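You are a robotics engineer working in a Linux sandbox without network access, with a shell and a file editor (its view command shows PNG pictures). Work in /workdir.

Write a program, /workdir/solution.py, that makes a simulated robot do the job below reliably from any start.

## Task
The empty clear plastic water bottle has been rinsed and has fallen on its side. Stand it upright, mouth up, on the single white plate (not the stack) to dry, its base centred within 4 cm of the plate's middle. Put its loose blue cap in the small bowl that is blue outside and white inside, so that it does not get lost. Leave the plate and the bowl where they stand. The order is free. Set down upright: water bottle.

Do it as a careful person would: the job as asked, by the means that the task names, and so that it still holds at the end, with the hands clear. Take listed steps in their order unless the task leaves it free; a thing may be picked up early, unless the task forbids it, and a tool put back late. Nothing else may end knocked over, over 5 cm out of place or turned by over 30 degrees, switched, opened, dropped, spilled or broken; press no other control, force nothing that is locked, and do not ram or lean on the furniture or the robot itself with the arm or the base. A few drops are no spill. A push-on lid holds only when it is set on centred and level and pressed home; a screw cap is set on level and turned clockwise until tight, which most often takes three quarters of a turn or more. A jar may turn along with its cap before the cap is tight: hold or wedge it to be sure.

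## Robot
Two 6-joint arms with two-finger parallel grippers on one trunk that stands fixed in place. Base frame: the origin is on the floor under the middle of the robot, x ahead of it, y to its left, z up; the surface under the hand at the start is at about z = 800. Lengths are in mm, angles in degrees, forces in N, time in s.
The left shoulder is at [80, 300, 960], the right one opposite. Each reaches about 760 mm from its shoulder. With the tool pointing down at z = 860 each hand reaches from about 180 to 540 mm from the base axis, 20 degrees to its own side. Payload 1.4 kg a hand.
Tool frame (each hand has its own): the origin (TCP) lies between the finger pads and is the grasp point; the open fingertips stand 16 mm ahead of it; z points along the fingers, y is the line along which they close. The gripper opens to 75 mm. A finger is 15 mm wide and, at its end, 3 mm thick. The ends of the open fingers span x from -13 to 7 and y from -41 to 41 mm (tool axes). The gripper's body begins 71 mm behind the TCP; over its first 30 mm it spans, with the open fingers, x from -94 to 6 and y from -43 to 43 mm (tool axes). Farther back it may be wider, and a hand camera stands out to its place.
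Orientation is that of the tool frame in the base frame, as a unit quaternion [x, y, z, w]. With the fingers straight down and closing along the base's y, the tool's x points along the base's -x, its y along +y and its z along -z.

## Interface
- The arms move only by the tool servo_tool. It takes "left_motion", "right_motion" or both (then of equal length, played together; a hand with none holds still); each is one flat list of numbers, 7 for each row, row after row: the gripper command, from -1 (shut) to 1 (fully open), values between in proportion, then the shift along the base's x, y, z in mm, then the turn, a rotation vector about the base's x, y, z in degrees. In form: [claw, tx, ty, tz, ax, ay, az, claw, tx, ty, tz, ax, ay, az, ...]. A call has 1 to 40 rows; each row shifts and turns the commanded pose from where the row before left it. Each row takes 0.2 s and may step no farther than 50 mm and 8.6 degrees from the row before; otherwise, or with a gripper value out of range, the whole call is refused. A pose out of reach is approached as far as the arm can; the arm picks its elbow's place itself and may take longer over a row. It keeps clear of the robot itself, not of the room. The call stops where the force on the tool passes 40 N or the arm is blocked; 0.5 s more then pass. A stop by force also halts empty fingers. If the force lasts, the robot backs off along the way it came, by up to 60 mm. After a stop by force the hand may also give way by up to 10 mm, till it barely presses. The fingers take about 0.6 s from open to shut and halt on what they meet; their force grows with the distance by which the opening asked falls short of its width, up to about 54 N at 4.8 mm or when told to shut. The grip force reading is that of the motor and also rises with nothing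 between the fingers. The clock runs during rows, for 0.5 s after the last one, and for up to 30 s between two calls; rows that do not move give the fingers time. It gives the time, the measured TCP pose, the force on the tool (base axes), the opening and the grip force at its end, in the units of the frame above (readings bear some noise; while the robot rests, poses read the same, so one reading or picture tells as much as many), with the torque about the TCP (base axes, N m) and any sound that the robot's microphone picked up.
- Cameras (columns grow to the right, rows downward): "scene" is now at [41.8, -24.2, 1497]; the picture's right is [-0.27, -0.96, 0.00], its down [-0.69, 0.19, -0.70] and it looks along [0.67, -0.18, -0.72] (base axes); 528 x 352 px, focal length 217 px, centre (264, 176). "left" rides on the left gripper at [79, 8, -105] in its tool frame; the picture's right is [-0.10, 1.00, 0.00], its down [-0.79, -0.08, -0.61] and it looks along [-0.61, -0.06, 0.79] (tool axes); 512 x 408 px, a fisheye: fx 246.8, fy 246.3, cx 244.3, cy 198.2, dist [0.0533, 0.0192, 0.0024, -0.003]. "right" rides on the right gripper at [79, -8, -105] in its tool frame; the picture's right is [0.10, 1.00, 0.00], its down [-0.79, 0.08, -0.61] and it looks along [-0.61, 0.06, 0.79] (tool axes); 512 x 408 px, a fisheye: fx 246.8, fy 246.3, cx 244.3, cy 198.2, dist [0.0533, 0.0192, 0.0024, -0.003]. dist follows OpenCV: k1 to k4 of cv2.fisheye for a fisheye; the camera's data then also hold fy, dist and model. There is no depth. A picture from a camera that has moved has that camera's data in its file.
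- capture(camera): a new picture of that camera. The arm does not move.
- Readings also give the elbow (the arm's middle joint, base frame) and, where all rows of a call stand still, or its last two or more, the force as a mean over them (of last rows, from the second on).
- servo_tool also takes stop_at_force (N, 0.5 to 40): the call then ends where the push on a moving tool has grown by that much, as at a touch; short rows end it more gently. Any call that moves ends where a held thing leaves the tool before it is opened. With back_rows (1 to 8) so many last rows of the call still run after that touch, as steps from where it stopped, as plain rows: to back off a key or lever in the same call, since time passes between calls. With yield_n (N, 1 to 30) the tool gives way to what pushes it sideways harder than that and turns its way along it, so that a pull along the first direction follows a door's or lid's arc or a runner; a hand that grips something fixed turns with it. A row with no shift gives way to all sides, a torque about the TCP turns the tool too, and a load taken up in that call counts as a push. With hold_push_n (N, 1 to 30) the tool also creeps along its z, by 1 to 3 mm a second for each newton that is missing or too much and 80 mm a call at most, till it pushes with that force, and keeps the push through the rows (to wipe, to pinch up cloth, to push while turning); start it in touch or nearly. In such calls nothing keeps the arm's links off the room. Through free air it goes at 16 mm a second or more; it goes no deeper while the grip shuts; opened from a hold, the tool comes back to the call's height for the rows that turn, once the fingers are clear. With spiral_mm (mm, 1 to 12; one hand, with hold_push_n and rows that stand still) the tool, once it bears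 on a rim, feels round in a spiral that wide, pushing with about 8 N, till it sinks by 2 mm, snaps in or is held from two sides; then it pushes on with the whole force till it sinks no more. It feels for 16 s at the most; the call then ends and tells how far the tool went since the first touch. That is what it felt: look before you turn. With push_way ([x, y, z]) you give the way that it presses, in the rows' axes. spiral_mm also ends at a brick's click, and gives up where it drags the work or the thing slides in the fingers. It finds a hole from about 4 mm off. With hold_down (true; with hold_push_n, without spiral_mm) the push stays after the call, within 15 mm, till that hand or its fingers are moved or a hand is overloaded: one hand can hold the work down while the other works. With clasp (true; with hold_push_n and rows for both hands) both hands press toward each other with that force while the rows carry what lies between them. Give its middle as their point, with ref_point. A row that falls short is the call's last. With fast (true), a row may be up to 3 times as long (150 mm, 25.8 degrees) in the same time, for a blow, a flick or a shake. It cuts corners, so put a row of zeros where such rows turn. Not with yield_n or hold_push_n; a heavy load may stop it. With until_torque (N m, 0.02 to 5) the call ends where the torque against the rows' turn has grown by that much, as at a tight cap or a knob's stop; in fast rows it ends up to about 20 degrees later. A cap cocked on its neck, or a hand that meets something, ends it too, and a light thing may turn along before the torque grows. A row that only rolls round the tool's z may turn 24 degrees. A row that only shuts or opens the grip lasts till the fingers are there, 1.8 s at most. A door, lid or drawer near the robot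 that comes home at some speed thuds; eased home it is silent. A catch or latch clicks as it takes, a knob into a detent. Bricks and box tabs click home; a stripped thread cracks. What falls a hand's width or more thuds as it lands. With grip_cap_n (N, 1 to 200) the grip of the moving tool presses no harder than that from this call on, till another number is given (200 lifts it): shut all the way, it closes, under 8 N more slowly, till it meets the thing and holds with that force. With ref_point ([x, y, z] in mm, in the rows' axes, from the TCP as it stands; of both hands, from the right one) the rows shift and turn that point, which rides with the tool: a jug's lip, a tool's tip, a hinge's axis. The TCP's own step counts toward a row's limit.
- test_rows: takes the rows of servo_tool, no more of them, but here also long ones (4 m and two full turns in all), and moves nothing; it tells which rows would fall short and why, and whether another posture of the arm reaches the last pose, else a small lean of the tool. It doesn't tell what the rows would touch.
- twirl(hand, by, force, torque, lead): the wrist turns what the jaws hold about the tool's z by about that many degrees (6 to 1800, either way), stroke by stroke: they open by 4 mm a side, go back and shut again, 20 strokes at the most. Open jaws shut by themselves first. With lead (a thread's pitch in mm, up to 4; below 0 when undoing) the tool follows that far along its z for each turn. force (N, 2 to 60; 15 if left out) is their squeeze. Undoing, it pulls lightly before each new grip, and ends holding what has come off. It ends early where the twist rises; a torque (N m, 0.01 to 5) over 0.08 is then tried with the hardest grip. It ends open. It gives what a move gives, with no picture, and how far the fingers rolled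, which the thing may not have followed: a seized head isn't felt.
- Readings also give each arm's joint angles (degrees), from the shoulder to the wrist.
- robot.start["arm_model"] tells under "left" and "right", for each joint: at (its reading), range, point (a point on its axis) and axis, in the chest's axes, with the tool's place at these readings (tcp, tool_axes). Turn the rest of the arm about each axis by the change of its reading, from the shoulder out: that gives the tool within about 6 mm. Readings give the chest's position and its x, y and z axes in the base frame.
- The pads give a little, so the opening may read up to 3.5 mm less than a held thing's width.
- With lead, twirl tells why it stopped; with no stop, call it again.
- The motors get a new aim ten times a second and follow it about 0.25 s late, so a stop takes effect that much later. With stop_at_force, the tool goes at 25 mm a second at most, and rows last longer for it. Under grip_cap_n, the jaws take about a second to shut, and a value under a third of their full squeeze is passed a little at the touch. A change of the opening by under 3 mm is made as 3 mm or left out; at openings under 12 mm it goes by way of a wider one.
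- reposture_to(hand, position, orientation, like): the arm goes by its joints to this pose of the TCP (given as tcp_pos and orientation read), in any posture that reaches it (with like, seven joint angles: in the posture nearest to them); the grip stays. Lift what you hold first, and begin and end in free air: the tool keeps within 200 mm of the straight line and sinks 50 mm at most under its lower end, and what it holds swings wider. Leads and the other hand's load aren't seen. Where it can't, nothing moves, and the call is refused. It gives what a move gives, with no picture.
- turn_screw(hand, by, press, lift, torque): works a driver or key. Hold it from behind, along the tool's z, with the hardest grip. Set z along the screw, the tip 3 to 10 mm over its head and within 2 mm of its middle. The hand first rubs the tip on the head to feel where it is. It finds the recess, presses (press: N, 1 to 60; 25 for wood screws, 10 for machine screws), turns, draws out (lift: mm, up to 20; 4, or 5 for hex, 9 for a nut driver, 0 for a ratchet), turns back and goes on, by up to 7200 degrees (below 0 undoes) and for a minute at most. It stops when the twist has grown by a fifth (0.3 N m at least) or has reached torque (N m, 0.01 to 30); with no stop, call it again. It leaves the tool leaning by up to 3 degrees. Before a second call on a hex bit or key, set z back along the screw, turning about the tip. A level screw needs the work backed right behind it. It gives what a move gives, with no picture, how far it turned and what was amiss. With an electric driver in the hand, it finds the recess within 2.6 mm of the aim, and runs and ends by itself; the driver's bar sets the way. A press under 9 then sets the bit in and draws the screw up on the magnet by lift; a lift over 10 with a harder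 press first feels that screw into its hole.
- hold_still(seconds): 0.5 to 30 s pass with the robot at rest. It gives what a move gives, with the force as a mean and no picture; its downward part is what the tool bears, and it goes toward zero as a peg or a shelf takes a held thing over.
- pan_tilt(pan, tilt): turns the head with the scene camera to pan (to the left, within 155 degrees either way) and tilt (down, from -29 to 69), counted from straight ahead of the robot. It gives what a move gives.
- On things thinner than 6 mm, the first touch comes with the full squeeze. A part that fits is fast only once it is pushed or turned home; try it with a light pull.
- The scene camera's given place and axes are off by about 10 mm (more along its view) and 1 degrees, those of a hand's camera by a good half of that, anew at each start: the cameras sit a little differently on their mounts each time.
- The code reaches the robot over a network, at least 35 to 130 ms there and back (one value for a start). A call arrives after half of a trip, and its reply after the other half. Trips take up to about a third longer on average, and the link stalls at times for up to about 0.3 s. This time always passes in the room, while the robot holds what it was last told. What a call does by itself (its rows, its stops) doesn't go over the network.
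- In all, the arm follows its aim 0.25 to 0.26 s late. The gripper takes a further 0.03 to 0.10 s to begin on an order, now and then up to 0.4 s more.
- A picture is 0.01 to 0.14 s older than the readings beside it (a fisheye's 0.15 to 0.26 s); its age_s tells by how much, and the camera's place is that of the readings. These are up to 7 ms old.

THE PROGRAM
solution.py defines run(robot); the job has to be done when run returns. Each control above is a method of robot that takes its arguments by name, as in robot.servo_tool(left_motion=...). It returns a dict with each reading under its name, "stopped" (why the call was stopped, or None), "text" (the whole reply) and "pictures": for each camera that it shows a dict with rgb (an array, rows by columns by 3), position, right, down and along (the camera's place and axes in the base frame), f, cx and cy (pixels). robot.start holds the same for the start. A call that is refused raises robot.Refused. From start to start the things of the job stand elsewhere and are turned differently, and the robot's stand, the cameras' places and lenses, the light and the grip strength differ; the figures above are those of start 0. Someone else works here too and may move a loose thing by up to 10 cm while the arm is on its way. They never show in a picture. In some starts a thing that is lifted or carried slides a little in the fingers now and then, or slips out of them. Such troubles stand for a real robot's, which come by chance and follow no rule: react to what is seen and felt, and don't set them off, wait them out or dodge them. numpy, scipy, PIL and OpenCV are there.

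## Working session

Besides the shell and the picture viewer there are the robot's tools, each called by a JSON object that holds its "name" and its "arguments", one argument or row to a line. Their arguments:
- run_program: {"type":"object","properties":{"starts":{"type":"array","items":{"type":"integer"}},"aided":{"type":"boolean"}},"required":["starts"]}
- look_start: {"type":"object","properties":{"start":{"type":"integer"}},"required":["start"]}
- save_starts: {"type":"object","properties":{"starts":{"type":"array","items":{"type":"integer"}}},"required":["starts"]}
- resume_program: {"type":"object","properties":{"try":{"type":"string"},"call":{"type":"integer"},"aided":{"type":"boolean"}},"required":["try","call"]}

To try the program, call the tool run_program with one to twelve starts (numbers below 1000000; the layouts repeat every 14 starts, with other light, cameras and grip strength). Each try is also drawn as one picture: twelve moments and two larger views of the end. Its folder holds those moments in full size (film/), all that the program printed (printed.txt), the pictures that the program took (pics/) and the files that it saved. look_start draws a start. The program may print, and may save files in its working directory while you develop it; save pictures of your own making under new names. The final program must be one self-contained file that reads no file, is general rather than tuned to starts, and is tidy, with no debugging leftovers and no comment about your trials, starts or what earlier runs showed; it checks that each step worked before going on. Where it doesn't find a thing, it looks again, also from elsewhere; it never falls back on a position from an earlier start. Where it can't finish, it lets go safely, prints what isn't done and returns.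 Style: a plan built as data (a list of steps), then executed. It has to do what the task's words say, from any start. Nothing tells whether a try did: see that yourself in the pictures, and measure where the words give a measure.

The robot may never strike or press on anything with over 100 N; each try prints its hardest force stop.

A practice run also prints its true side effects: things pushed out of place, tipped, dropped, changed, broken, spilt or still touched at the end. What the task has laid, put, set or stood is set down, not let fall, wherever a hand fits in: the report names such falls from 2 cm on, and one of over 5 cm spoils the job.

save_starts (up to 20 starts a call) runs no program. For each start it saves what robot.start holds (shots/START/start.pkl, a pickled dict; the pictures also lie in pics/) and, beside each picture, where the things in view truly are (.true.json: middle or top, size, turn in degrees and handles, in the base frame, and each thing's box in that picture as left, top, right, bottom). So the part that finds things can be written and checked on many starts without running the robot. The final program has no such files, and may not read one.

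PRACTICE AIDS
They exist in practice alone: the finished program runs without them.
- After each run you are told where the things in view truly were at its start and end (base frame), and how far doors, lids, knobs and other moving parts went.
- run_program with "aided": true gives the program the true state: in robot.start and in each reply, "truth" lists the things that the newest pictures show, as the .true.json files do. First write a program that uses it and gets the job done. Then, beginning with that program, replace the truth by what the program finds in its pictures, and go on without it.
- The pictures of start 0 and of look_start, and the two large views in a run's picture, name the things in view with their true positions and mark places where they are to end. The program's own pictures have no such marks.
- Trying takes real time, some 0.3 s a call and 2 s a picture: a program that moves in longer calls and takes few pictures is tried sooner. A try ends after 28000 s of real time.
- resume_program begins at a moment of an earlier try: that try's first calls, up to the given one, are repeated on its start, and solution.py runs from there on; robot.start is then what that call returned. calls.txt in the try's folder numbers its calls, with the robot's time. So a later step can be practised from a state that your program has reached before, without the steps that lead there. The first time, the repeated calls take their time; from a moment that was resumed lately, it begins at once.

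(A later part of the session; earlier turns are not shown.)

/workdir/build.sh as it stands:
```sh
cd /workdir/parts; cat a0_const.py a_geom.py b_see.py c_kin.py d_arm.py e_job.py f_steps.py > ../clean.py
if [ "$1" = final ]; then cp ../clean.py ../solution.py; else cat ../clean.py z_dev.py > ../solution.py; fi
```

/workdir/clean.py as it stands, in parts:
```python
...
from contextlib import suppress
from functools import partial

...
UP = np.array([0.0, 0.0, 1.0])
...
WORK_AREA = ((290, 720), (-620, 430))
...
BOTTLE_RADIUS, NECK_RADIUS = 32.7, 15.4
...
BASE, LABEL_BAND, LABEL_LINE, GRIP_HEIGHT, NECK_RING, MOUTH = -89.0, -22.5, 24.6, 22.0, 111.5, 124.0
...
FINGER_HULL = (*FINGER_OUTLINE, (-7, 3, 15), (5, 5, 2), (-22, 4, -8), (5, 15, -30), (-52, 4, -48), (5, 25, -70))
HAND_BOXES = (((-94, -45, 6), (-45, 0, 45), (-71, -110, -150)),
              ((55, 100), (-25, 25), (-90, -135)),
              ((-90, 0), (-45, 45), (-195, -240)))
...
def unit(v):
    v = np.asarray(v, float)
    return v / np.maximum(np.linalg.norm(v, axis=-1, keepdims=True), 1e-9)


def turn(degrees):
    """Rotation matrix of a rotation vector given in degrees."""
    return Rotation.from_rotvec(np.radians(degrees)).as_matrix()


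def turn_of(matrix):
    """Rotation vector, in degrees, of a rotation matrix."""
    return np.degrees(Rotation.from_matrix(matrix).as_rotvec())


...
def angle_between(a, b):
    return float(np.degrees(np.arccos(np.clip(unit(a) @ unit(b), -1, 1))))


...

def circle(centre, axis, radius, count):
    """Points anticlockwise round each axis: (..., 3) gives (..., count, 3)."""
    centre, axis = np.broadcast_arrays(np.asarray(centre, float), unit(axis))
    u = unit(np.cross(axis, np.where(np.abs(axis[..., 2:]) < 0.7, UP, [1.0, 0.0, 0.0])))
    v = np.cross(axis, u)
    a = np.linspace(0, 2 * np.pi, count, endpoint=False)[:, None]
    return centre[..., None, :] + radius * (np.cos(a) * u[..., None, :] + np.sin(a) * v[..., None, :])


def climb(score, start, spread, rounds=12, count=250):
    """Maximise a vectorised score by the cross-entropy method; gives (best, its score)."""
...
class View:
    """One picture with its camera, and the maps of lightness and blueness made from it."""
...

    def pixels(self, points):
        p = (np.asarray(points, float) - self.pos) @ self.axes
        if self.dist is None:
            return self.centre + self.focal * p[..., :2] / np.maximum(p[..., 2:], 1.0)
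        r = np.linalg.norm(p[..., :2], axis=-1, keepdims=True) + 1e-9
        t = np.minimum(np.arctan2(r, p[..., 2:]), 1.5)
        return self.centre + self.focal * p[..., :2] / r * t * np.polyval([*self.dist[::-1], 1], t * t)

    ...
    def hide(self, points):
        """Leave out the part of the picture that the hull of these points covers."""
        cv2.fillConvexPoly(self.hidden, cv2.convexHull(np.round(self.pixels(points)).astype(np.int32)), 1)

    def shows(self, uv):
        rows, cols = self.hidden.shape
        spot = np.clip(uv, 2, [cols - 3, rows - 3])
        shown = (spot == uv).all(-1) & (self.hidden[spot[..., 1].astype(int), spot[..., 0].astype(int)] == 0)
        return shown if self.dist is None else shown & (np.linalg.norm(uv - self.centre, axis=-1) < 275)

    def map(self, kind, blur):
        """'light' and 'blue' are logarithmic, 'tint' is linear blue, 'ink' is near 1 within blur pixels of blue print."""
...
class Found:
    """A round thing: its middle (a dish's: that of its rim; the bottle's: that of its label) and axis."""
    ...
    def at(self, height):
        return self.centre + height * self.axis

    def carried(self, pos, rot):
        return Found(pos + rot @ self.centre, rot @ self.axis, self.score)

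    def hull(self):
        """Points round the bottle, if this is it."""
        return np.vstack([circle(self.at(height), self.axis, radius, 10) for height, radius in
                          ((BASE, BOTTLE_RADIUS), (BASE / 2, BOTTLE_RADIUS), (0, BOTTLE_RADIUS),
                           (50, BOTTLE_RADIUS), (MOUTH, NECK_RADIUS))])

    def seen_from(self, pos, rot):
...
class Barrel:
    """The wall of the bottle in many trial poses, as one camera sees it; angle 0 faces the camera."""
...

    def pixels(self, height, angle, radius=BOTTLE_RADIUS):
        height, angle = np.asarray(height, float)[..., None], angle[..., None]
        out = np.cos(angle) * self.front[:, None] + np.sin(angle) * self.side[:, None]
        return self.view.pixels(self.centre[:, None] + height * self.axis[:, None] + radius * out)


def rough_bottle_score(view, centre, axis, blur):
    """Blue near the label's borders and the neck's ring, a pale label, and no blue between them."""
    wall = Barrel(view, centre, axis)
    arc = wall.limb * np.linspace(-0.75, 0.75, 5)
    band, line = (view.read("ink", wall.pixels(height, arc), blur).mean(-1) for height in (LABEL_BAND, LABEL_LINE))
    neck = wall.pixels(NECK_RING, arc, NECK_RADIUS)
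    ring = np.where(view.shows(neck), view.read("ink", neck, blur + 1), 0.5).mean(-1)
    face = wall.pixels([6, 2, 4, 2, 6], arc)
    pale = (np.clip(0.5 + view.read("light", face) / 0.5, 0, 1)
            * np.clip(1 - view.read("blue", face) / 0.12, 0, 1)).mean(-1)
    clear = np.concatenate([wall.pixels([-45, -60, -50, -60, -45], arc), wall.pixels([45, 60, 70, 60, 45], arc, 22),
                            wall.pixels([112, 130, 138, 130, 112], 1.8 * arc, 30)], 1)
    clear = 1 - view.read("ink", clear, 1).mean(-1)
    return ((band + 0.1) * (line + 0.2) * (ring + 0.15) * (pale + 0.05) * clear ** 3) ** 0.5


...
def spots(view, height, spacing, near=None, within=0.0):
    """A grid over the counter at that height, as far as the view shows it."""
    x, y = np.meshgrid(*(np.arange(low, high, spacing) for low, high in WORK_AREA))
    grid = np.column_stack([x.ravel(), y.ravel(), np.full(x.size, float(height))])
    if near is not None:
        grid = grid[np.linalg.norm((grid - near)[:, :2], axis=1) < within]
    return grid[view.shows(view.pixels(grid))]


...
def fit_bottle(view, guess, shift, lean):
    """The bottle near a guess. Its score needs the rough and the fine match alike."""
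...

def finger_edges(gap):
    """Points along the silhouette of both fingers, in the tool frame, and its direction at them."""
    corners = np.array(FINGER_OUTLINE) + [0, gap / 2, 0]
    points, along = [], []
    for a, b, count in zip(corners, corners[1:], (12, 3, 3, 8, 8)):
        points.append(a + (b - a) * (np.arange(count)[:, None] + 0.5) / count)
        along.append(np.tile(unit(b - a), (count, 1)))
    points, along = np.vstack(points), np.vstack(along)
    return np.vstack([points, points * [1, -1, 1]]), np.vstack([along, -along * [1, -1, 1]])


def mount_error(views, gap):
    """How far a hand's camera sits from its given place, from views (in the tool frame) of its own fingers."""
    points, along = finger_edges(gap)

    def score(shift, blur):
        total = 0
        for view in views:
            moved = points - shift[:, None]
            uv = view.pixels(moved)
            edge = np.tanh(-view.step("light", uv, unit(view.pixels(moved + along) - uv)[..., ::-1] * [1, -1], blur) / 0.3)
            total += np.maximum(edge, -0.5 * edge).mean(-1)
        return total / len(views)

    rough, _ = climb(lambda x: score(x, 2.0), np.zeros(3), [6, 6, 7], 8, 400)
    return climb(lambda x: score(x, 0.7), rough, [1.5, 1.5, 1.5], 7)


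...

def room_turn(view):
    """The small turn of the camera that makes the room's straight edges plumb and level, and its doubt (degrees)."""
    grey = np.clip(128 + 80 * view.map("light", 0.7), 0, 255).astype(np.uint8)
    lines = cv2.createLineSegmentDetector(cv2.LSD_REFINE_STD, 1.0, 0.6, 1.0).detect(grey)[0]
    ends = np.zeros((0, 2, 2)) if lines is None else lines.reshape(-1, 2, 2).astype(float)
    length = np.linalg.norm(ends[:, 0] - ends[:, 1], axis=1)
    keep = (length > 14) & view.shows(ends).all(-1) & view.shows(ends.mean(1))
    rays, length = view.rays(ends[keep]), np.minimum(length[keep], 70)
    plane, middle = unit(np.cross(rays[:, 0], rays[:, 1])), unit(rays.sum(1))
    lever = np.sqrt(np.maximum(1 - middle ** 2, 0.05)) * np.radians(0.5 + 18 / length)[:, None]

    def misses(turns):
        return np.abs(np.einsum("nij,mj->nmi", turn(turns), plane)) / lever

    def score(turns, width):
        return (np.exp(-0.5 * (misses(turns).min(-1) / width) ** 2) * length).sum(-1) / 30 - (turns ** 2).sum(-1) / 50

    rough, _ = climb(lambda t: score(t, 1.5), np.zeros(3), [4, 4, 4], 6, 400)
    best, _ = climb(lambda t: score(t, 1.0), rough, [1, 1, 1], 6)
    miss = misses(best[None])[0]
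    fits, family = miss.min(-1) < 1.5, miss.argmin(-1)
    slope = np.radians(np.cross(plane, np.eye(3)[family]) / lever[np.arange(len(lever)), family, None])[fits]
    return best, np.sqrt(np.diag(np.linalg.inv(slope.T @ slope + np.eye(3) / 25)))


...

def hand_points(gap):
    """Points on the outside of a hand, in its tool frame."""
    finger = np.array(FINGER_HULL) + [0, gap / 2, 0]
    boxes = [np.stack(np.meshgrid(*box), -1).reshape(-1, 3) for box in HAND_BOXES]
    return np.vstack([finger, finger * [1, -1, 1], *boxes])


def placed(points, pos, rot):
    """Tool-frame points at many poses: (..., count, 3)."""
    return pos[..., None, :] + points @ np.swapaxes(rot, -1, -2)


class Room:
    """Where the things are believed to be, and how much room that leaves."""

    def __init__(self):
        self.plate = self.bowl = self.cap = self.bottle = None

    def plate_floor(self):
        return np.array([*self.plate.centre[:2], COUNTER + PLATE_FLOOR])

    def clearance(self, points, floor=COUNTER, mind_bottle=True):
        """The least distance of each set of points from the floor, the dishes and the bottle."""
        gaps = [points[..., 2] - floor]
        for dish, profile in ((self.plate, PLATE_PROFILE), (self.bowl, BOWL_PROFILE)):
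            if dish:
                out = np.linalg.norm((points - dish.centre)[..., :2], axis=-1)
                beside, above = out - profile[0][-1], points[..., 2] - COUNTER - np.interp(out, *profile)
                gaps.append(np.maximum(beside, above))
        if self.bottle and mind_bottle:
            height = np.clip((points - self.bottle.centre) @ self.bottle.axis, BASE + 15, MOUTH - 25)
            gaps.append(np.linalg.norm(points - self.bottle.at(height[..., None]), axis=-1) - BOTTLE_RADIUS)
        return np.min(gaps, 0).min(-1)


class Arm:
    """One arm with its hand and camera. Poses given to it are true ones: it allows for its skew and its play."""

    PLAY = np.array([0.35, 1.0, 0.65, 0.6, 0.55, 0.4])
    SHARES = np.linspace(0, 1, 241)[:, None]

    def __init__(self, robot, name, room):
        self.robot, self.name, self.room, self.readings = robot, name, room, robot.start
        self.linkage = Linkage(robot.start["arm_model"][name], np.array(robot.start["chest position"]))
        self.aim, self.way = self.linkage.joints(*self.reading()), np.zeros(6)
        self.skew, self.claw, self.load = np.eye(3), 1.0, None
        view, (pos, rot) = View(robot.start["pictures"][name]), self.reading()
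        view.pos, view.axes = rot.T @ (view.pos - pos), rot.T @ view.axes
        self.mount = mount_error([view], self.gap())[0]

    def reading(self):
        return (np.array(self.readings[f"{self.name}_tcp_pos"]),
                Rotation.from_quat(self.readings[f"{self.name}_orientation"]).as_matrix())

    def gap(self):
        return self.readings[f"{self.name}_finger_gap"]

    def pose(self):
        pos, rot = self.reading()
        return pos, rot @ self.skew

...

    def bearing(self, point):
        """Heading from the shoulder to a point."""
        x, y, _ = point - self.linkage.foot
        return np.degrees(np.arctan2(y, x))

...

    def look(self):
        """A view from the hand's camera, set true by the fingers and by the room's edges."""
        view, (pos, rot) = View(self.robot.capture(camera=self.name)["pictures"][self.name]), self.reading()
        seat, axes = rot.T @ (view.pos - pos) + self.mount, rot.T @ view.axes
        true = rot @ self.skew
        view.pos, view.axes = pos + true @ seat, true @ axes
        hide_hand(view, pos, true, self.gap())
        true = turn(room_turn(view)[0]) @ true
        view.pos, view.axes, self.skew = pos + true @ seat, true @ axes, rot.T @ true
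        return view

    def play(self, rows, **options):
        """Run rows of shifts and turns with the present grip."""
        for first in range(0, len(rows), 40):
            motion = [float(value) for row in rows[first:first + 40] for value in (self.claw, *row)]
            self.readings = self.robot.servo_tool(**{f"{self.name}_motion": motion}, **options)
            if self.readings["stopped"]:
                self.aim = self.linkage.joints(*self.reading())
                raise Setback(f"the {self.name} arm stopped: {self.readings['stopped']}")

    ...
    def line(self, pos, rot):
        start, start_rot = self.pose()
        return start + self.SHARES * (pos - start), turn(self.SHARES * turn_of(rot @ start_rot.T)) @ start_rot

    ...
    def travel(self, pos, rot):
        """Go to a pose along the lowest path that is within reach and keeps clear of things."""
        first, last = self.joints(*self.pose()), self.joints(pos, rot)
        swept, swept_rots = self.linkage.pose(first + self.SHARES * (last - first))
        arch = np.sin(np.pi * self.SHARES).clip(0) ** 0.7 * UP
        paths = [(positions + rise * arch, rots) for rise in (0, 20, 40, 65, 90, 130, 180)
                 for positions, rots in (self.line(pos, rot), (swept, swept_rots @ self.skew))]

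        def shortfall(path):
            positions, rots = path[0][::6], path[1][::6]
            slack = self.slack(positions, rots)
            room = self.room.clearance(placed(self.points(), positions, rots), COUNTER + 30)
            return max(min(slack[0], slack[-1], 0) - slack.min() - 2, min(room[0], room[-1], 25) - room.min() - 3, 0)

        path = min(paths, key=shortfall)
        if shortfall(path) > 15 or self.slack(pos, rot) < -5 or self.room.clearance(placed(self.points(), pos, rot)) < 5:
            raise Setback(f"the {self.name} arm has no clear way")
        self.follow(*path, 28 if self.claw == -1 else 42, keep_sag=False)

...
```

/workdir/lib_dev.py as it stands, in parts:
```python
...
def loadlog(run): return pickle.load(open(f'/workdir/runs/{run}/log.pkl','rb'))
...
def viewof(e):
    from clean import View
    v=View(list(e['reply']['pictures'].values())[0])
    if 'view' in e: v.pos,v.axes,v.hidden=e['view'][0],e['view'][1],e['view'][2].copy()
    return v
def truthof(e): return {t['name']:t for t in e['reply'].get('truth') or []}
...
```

```bash
cd /workdir; python - <<'E'
p='/workdir/parts/b_see.py';s=open(p).read()
old=s[s.index('    def pixels(self, height, angle, radius'):s.index('def rough_bottle_score')]
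new='''    def points(self, height, angle, radius=BOTTLE_RADIUS):
        height, angle = np.asarray(height, float)[..., None], angle[..., None]
        out = np.cos(angle) * self.front[:, None] + np.sin(angle) * self.side[:, None]
        return self.centre[:, None] + height * self.axis[:, None] + radius * out

    def pixels(self, *place):
        return self.view.pixels(self.points(*place))


'''
s=s.replace(old,new)
s=s.replace('''def finger_edges''','''def follow_label(first, bottle, view):
    """Where a held bottle is in a view, by the print that an earlier view showed on it; all in the tool frame."""
    wall = Barrel(first, bottle.centre[None], bottle.axis[None])
    heights, angles = np.meshgrid(np.linspace(LABEL_BAND - 1, LABEL_LINE + 1, 30), np.linspace(-0.8, 0.8, 24))
    points = wall.points(heights.ravel(), wall.limb * angles.ravel())[0]
    doubt = np.array([10, 3, 6, 3, 10, 4])

    def pattern(picture, places, blur):
        uv = picture.pixels(places)
        layers = np.stack([picture.read("light", uv, blur) - picture.read("light", uv, 3 * blur),
                           picture.read("blue", uv, blur) - picture.read("blue", uv, 6 * blur)], -2)
        return unit(layers - layers.mean(-1, keepdims=True))

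    def match(x, blur):
        now = pattern(view, placed(points, x[:, :3], turn(x[:, 3:])), blur)
        return (now * pattern(first, points, blur)).sum(-1).mean(-1) - 0.01 * np.square(x / doubt).sum(-1)

    fits = []
    for spread in (0.25, 1.0):
        best = np.zeros(6)
        for blur, share in ((5, 1.0), (2.5, 0.4), (1.2, 0.15)):
            best, score = climb(lambda x: match(x, blur), best, spread * share * doubt + 0.3, 6, 160)
        fits.append(Found(bottle.centre, bottle.axis, score).carried(best[:3], turn(best[3:])))
    return max(fits, key=lambda fit: fit.score)


def finger_edges''')
old=s[s.index('def room_turn'):]
new='''def room_turn(view, doubt):
    """The small turn of the camera, of about doubt degrees, that makes the room's straight edges plumb and level."""
    grey = np.clip(128 + 80 * view.map("light", 0.7), 0, 255).astype(np.uint8)
    lines = cv2.createLineSegmentDetector(cv2.LSD_REFINE_STD, 1.0, 0.6, 1.0).detect(grey)[0]
    ends = np.zeros((0, 2, 2)) if lines is None else lines.reshape(-1, 2, 2).astype(float)
    length = np.linalg.norm(ends[:, 0] - ends[:, 1], axis=1)
    keep = (length > 14) & view.shows(ends).all(-1) & view.shows(ends.mean(1))
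    rays, length = view.rays(ends[keep]), np.minimum(length[keep], 70)
    plane, middle = unit(np.cross(rays[:, 0], rays[:, 1])), unit(rays.sum(1))
    lever = np.sqrt(np.maximum(1 - middle ** 2, 0.05)) * np.radians(0.5 + 18 / length)[:, None]
    best = np.zeros(3)
    for step, width in ((1.1, 1.4), (0.35, 1.0)):
        turns = best + step * lattice(*[np.arange(-7, 8)] * 3)
        misses = (np.abs(np.einsum("nij,mj->nmi", turn(turns), plane)) / lever).min(-1)
        fit = np.exp(-0.5 * (misses / width) ** 2) @ length / 50 - 0.5 * np.square(turns / doubt).sum(-1)
        best = np.average(turns, 0, np.exp(fit - fit.max()))
    return turn(best)
'''
s=s.replace(old,new)
open(p,'w').write(s)

p='/workdir/parts/d_arm.py';s=open(p).read()
old=s[s.index('def hand_points'):s.index('class Room')]
new='''def hand_points(gap):
    """Points on the outside of a hand, in its tool frame."""
    finger = np.array(FINGER_HULL) + [0, gap / 2, 0]
    return np.vstack([finger, finger * [1, -1, 1], *(lattice(*box) for box in HAND_BOXES)])


'''
s=s.replace(old,new)
s=s.replace('''        view, (pos, rot) = View(robot.start["pictures"][name]), self.reading()
        view.pos, view.axes = rot.T @ (view.pos - pos), rot.T @ view.axes
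        self.mount = mount_error([view], self.gap())[0]
''','''        self.mount = mount_error(View(robot.start["pictures"][name]).seen_from(*self.reading()), self.gap())
        self.looked_from = None
''')
old=s[s.index('    def pose(self):'):s.index('    def bearing')]
new='''    def true(self, pos, rot):
        """The true pose at a reading. Where the fingers point lower than is read, they also hang lower."""
        true = rot @ self.skew
        return pos - self.DROOP_LEVER * (rot - true)[..., 2, 2, None] * UP, true

    def read(self, pos, rot):
        """The reading at a true pose."""
        read = rot @ self.skew.T
        return pos + self.DROOP_LEVER * (read - rot)[..., 2, 2, None] * UP, read

    def pose(self):
        return self.true(*self.reading())

    def joints(self, pos, rot):
        return self.linkage.joints(*self.read(pos, rot))

    def slack(self, pos, rot):
        return self.linkage.slack(*self.read(pos, rot))

'''
s=s.replace(old,new)
s=s.replace("    SHARES = ","    DROOP_LEVER = 270.0\n    SHARES = ")
old=s[s.index('    def look(self):'):s.index('    def play(self')]
new='''    def look(self):
        """A view from the hand's camera. The room's edges in it tell the hand's skew, which goes with its posture."""
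        pos, rot = self.reading()
        view = View(self.robot.capture(camera=self.name)["pictures"][self.name]).seen_from(pos, rot)
        view.pos += self.mount
        hide_hand(view, self.gap())
        doubt = 3.5 if self.looked_from is None else min(1.2 + np.linalg.norm(turn_of(rot @ self.looked_from.T)) / 40, 3)
        self.skew = rot.T @ room_turn(view.carried(*self.pose()), doubt) @ rot @ self.skew
        self.looked_from = rot
        return view.carried(*self.pose())

'''
s=s.replace(old,new)
s=s.replace('''        swept, swept_rots = self.linkage.pose(first + self.SHARES * (last - first))
''','''        swept = self.true(*self.linkage.pose(first + self.SHARES * (last - first)))
''').replace("(self.line(pos, rot), (swept, swept_rots @ self.skew))","(self.line(pos, rot), swept)")
open(p,'w').write(s)

p='/workdir/parts/b_see.py';s=open(p).read()
old=s[s.index('def mount_error'):s.index('def room_turn')]
new='''def mount_error(view, gap):
    """How far a hand's camera sits from its given place, from a view (in the tool frame) of its own fingers."""
    points, along = finger_edges(gap)

    def score(shift, blur):
        uv, onward = view.pixels(points - shift[:, None]), view.pixels(points + along - shift[:, None])
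        edge = np.tanh(-view.step("light", uv, unit(onward - uv)[..., ::-1] * [1, -1], blur) / 0.3)
        return np.maximum(edge, -0.5 * edge).mean(-1)

    rough, _ = climb(lambda x: score(x, 2.0), np.zeros(3), [6, 6, 7], 8, 400)
    return climb(lambda x: score(x, 0.7), rough, [1.5, 1.5, 1.5], 7)[0]


def hide_hand(view, gap):
    """Mask the hand's own fingers and body in its camera's view (in the tool frame)."""
    finger = np.array([[-8, -1, 17], [6, 4, 17], [6, -1, 17], [7, 10, -12], [7, 26, -48], [7, 26, -72],
                       [-62, -1, -64], [7, -1, -72]]) + [0, gap / 2, 0]
    for part in (finger[:4], finger[[0, 2, 3, 4, 5, 6, 7]]):
        view.hide(part)
        view.hide(part * [1, -1, 1])
    view.hide([[x, y, z] for x, z in ((7, -60), (-20, -58), (0, -110), (-94, -75)) for y in (-55, 0, 55)])


'''
s=s.replace(old,new)
s=s.replace('''    x, y = np.meshgrid(*(np.arange(low, high, spacing) for low, high in WORK_AREA))
    grid = np.column_stack([x.ravel(), y.ravel(), np.full(x.size, float(height))])
''','''    grid = lattice(*(np.arange(low, high, spacing) for low, high in WORK_AREA), [float(height)])
''')
open(p,'w').write(s)

p='/workdir/parts/a_geom.py';s=open(p).read()
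s=s.replace('''def circle(''','''def placed(points, pos, rot):
    """Tool-frame points at many poses: (..., count, 3)."""
    return pos[..., None, :] + points @ np.swapaxes(rot, -1, -2)


def lattice(xs, ys, zs):
    return np.stack(np.meshgrid(xs, ys, zs), -1).reshape(-1, 3)


def circle(''')
s=s.replace('''    def pixels(self, points):''','''    def carried(self, pos, rot):
        moved = copy(self)
        moved.pos, moved.axes = pos + rot @ self.pos, rot @ self.axes
        return moved

    def seen_from(self, pos, rot):
        return self.carried(-rot.T @ pos, rot.T)

    def pixels(self, points):''')
open(p,'w').write(s)
p='/workdir/parts/a0_const.py';s=open(p).read()
s=s.replace("from functools","from copy import copy\nfrom functools")
open(p,'w').write(s)
E
sh build.sh; cat > /tmp/u.py <<'E'
import sys,re,glob,time;sys.path.insert(0,'/workdir')
from lib_dev import *
from clean import *
np.set_printoptions(precision=1,suppress=True,linewidth=200)
for run in sys.argv[1:]:
    L=loadlog(run);looks=[e for e in L if 'view' in e];skew={};last={}
    for i,e in enumerate(looks):
        h=e['kw']['camera'];pos,rot=e['pose'];read=rot@e['skew'].T;v=viewof(e).seen_from(pos,rot)
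        sk=skew.get(h,np.eye(3));doubt=3.5 if h not in last else min(1.2+np.linalg.norm(turn_of(read@last[h].T))/40,3)
        sk=skew[h]=read.T@room_turn(v.carried(pos,read@sk),doubt)@read@sk;last[h]=read
        if not e['load']:
            if e['tag']=='grasp_bottle': ref=(v,fit_bottle(v,Found(**e['room']['bottle']).seen_from(pos,rot),8,6))
            if 'bottle' in e['tag']: print(run,e['n'],e['tag'][:12],turn_of(e['skew']),turn_of(sk))
            continue
        t=time.time();f=follow_label(*ref,v);T=truthof(e)['water bottle'];w=f.carried(pos,read@sk)
        print(run,e['n'],e['tag'][:12],turn_of(e['skew']),turn_of(sk),f'{f.score:.2f} grip',f.at(GRIP_HEIGHT),'slant',np.degrees(f.axis[1:]),f"tilt {angle_between(w.axis,UP):.1f}/{T['tilt']}",w.at(17.5)-T['centre'],f'{time.time()-t:.1f}s')
E
python /tmp/u.py 007_start3 008_start{0,1,2,4,5,6}
```

```text
007_start3 31 bottle_is_on [-0.  -2.3  1.1] [ 0.4  0.2 -1.2]
007_start3 33 find_bottle/ [-2.3 -2.8 -3. ] [ 0.7  0.1 -1.9]
007_start3 35 grasp_bottle [-0.6  0.3 -2.4] [-0.   0.4 -2.5]
007_start3 38 grasp_bottle [ 0.5  0.1 -1.8] [ 0.1  0.4 -2.2]
007_start3 40 grasp_bottle [ 0.7  1.3 -3. ] [ 0.7  1.1 -2.8]
007_start3 43 grasp_bottle [ 1.  -0.1 -1.5] [ 0.7  0.2 -1.9] 0.82 grip [-3.4  0.4  7.9] slant [  0.1 -13.5] tilt 88.7/91 [ 3.  -3.5 -0.6] 0.6s
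007_start3 46 turn_bottle [ 0.3  0.9 -0.8] [ 0.7  0.9 -0.7] 0.60 grip [-3.6 -1.3 10.6] slant [ -0.1 -12.8] tilt 1.3/3 [ 4.4 -7.9  5.7] 0.5s
007_start3 63 bottle_is_on [ 0.3  1.  -1.9] [ 0.4  0.9 -1.7]
007_start3 65 find_bottle/ [ 0.9  0.2 -1.7] [ 1.1  0.4 -1.6]
007_start3 67 grasp_bottle [ 0.9 -0.7 -1.2] [ 0.7 -0.7 -1.2]
007_start3 69 grasp_bottle [ 0.9 -0.4 -1.3] [ 0.9 -0.5 -1.2]
007_start3 73 grasp_bottle [ 1.3 -1.  -0.3] [ 1.1 -0.8 -0.5]
007_start3 76 grasp_bottle [ 0.1 -0.1 -1.8] [ 0.5 -0.4 -1.4] 0.84 grip [-2.1 -0.   5.1] slant [  0.2 -13.4] tilt 88.7/91 [ 2.6 -4.4 -0.6] 0.6s
007_start3 79 turn_bottle [ 0.3  0.8 -0.9] [ 0.6  0.8 -0.8] 0.59 grip [-1.8 -0.7  8.6] slant [ -0.4 -11.6] tilt 3.6/4 [ 4.5 -8.1  5.1] 0.5s
007_start3 83 lower_bottle [ 1.8  0.6 -0.3] [ 0.7  0.7 -0.7] 0.60 grip [-1.8 -0.8  8.4] slant [ -0.1 -12. ] tilt 1.5/3 [ 4.5 -8.4  5.2] 0.5s
007_start3 91 lower_bottle [ 1.3  1.3 -1.1] [ 1.1  1.1 -1. ] 0.60 grip [-1.4 -0.4  8.4] slant [ -0.2 -11.4] tilt 1.1/1 [ 4.4 -8.3  4.8] 0.5s
007_start3 95 bottle_is_on [ 0.1  0.8 -1.6] [ 0.4  1.4 -1.9]
008_start0 53 bottle_is_on [-0.8 -0.6  2.7] [-0.8 -0.5  2.6]
008_start0 55 find_bottle/ [-0.5  0.2  2.1] [-0.6 -0.3  2.3]
008_start0 57 grasp_bottle [-1.4  0.2  1.9] [-1.3  0.3  1.8]
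008_start0 59 grasp_bottle [0.3 0.3 2.4] [-0.8  0.3  2.1]
008_start0 61 grasp_bottle [-0.6  0.4  2.2] [-0.6  0.4  2.2]
008_start0 64 grasp_bottle [-1.   0.6  2. ] [-0.5  0.6  2.2] 0.81 grip [-5.5 -0.5  5.1] slant [  0.5 -16.9] tilt 84.2/89 [ 0.5  2.1 -3.9] 0.6s
008_start0 67 turn_bottle [-0.6 -0.3  2.8] [-0.8 -0.   2.6] 0.62 grip [-7.  -0.9  6. ] slant [ -0.5 -15.5] tilt 5.1/5 [ 6.2 -4.  -0. ] 0.5s
008_start0 71 lower_bottle [-1.4 -0.2  2.6] [-1.2 -0.1  2.6] 0.62 grip [-6.3 -1.1  5.8] slant [ -0.9 -14.9] tilt 4.1/2 [ 6.3 -2.2 -0.3] 0.5s
008_start0 80 lower_bottle [-1.  -0.7  3. ] [-0.9 -0.7  3. ] 0.63 grip [-6.4 -1.   5.7] slant [ -0.9 -14. ] tilt 5.2/3 [ 6.8 -2.4 -0.4] 0.5s
008_start0 84 bottle_is_on [-0.6 -0.6  2.4] [-0.6 -0.7  2.5]
008_start1 34 bottle_is_on [-0.4  5.1  0.6] [-0.5  4.6  0.9]
008_start1 36 find_bottle/ [-1.3  3.1  0.7] [-0.5  4.3  0.8]
008_start1 39 grasp_bottle [ 0.7  0.6 -1.1] [ 0.7  0.5 -1.1]
008_start1 41 grasp_bottle [ 0.5  0.5 -1. ] [ 0.6  0.4 -1.1]
008_start1 43 grasp_bottle [ 0.4  0.1 -1.5] [ 0.5  0.2 -1.3]
008_start1 50 bottle_is_on [-0.1  5.2  0.3] [-0.2  4.7  0.6]
008_start1 52 find_bottle/ [-1.7  1.1  1.5] [-0.6  3.9  1.1]
008_start1 54 grasp_bottle [1.7 2.6 3.2] [1.9 2.8 3.2]
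008_start1 56 grasp_bottle [1.5 2.9 2.9] [1.9 3.  2.9]
008_start1 58 grasp_bottle [-3.5  6.1 -1.5] [1.8 3.  2.9]
008_start1 61 grasp_bottle [3.1 3.3 2.8] [2.7 3.3 2.7] 0.71 grip [-2.7  1.2  1.9] slant [ -0.  -14.4] tilt 100.4/103 [ -0.1 -11.9  -1.7] 0.6s
008_start1 64 turn_bottle [-0.8  4.1  1. ] [-0.3  4.1  1.1] 0.63 grip [-2.3 -0.1  3.3] slant [  0.2 -13.8] tilt 2.6/2 [-5.1 -8.2 22.7] 0.5s
008_start1 68 lower_bottle [0.3 3.8 0.8] [-0.1  3.8  0.8] 0.64 grip [-3.   0.2  4.1] slant [  0.1 -14.5] tilt 4.8/2 [-4.3 -6.2 23.5] 0.5s
008_start1 71 lower_bottle [0.3 4.3 0.6] [0.1 4.1 0.6] 0.63 grip [-3.   0.2  3.5] slant [ -0.2 -14.3] tilt 0.8/4 [-3.8 -9.1 23. ] 0.5s
008_start1 75 lower_bottle [-0.1  4.   0.7] [-0.   4.1  0.6] 0.63 grip [-3.1  0.3  3.3] slant [ -0.3 -14.4] tilt 0.9/4 [-4.1 -9.7 23.1] 0.5s
008_start1 79 bottle_is_on [-0.3  4.8  0.7] [-0.6  4.5  0.7]
008_start2 32 bottle_is_on [-0.8  0.7  3.6] [-0.3  0.9  3.8]
008_start2 34 find_bottle/ [-0.5  0.9  3.7] [-0.5  1.2  3.5]
008_start2 36 grasp_bottle [1.5 0.3 4.2] [1.3 0.4 4.1]
008_start2 39 grasp_bottle [1.4 0.3 4.1] [1.4 0.3 4.1]
008_start2 41 grasp_bottle [1.  0.3 4. ] [1.  0.3 4. ]
008_start2 44 grasp_bottle [ 1.5 -0.3  4.8] [ 1.  -0.2  4.6] 0.88 grip [-0.9  1.1  5.3] slant [ -0.2 -12.7] tilt 85.9/87 [ 0.2 -0.5  0.1] 0.6s
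008_start2 47 turn_bottle [-0.5  1.2  4.2] [-0.4  1.3  4.2] 0.64 grip [-1.5 -1.6  6.9] slant [  0.3 -14. ] tilt 0.8/3 [ 0.1 -7.4  5.7] 0.5s
008_start2 51 lower_bottle [0.2 1.3 4.1] [-0.1  1.3  4. ] 0.65 grip [-1.6 -1.5  7.2] slant [ -0.3 -13.5] tilt 1.1/1 [ 1.5 -4.3  5.9] 0.5s
008_start2 59 lower_bottle [0.7 2.  3.7] [0.1 1.6 3.9] 0.65 grip [-1.4 -0.5  6.7] slant [ -0.1 -12.1] tilt 1.2/1 [ 1.8 -3.7  6.3] 0.5s
008_start2 64 bottle_is_on [0.2 2.5 3. ] [-0.4  1.6  3.3]
008_start4 31 bottle_is_on [ 0.  -0.7 -2.3] [ 0.2 -0.4 -2.4]
008_start4 33 find_bottle/ [ 0.9  1.8 -3.2] [ 0.5  0.5 -3.2]
008_start4 35 grasp_bottle [-0.   0.2 -3.3] [-0.   0.2 -3.3]
008_start4 38 grasp_bottle [-0.5  0.5 -3.2] [-0.4  0.4 -3.1]
008_start4 41 grasp_bottle [-0.1  0.8 -3.5] [-0.2  0.7 -3.4]
008_start4 44 grasp_bottle [-0.1  0.4 -3.2] [-0.1  0.4 -3.2] 0.79 grip [-4.   1.2  7.7] slant [  0.2 -13.2] tilt 86.5/88 [ 4.3 -1.5 -2.9] 0.7s
008_start4 47 turn_bottle [ 0.1  0.  -2.1] [-0.3  0.  -2.2] 0.64 grip [-5.7  0.7  9.9] slant [  0.6 -13.1] tilt 1.7/1 [ 9.2 -4.5 -0.5] 0.6s
008_start4 51 lower_bottle [-1.3 -0.1 -2.2] [-0.5 -0.1 -2.1] 0.64 grip [-5.3  0.6  9.7] slant [  0.4 -12.7] tilt 1.4/1 [ 8.9 -5.2 -1.6] 0.5s
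008_start4 60 lower_bottle [ 0.4 -0.4 -1.9] [-0.2 -0.4 -2. ] 0.64 grip [-6.3  0.5 10.3] slant [  0.5 -13.2] tilt 2.7/1 [ 9.4 -5.5 -0. ] 0.5s
008_start4 64 bottle_is_on [ 0.5 -0.1 -2.7] [ 0.4 -0.1 -2.6]
008_start5 33 bottle_is_on [-0.1  0.7 -2.4] [-0.2  0.7 -2.4]
008_start5 35 find_bottle/ [-1.6  1.8 -3.8] [-0.9  1.1 -3.1]
008_start5 37 grasp_bottle [-0.1  0.4 -3.1] [-0.4  0.6 -3.3]
008_start5 40 grasp_bottle [-0.4  0.8 -3.3] [-0.5  0.9 -3.3]
008_start5 43 grasp_bottle [-0.4  0.8 -3. ] [-0.5  1.2 -3.4]
008_start5 46 grasp_bottle [-0.3  0.7 -2.9] [-0.4  0.9 -3.1] 0.69 grip [-3.   0.1  8.3] slant [  1.4 -14.7] tilt 82.8/86 [ 5.4 -4.9 -5.6] 0.6s
008_start5 49 turn_bottle [-0.9  0.6 -2.3] [-0.8  0.6 -2.4] 0.52 grip [-0.8 -0.8  5.9] slant [  1.7 -13.7] tilt 2.2/2 [ 7.1 -5.   5. ] 0.5s
008_start5 53 lower_bottle [-0.   0.7 -2.5] [-0.5  0.4 -2.3] 0.52 grip [-0.9 -0.5  5.9] slant [  1.8 -14. ] tilt 3.6/2 [ 7.7 -2.8  5.4] 0.5s
008_start5 61 lower_bottle [-0.7  0.8 -2.6] [-0.5  0.7 -2.5] 0.52 grip [-1.2 -0.5  6. ] slant [  1.8 -13.7] tilt 4.4/2 [ 8.2 -2.7  5.3] 0.5s
008_start5 65 bottle_is_on [-0.1  1.1 -2.8] [-0.5  0.7 -2.8]
008_start6 33 bottle_is_on [-0.7  4.1  1.5] [-0.6  4.   1.6]
008_start6 35 find_bottle/ [-0.7  3.2  1.4] [-0.8  3.3  1.3]
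008_start6 37 grasp_bottle [-0.5  4.2  0.6] [0.4 3.7 1.1]
008_start6 41 grasp_bottle [2.9 3.  2.2] [1.9 3.3 1.8]
008_start6 45 grasp_bottle [2.  4.3 0.9] [2.  4.  1.2]
008_start6 48 grasp_bottle [2.1 4.1 1.2] [2.2 3.8 1.4] 0.77 grip [-3.3 -0.2  8.2] slant [  0.7 -14.3] tilt 89.1/91 [-2.1 -8.6  0.4] 0.6s
008_start6 51 turn_bottle [-0.9  3.6  2.9] [-0.4  3.8  2.8] 0.63 grip [-3.2 -1.4  9.9] slant [  0.2 -12.6] tilt 0.4/1 [-6.7 -9.  20.1] 0.5s
008_start6 55 lower_bottle [-0.9  3.5  2.7] [-0.6  3.7  2.6] 0.64 grip [-2.6 -1.3  9.5] slant [  0.1 -12.6] tilt 2.0/2 [-5.6 -6.8 20.2] 0.5s
008_start6 59 lower_bottle [-0.1  4.1  2.4] [-0.3  4.1  2.4] 0.64 grip [-2.9 -1.3  9.6] slant [ -0.1 -12.5] tilt 2.4/2 [-6.1 -6.6 21.5] 0.5s
008_start6 64 bottle_is_on [-0.5  3.3  2.4] [-0.5  3.5  2.2]
```

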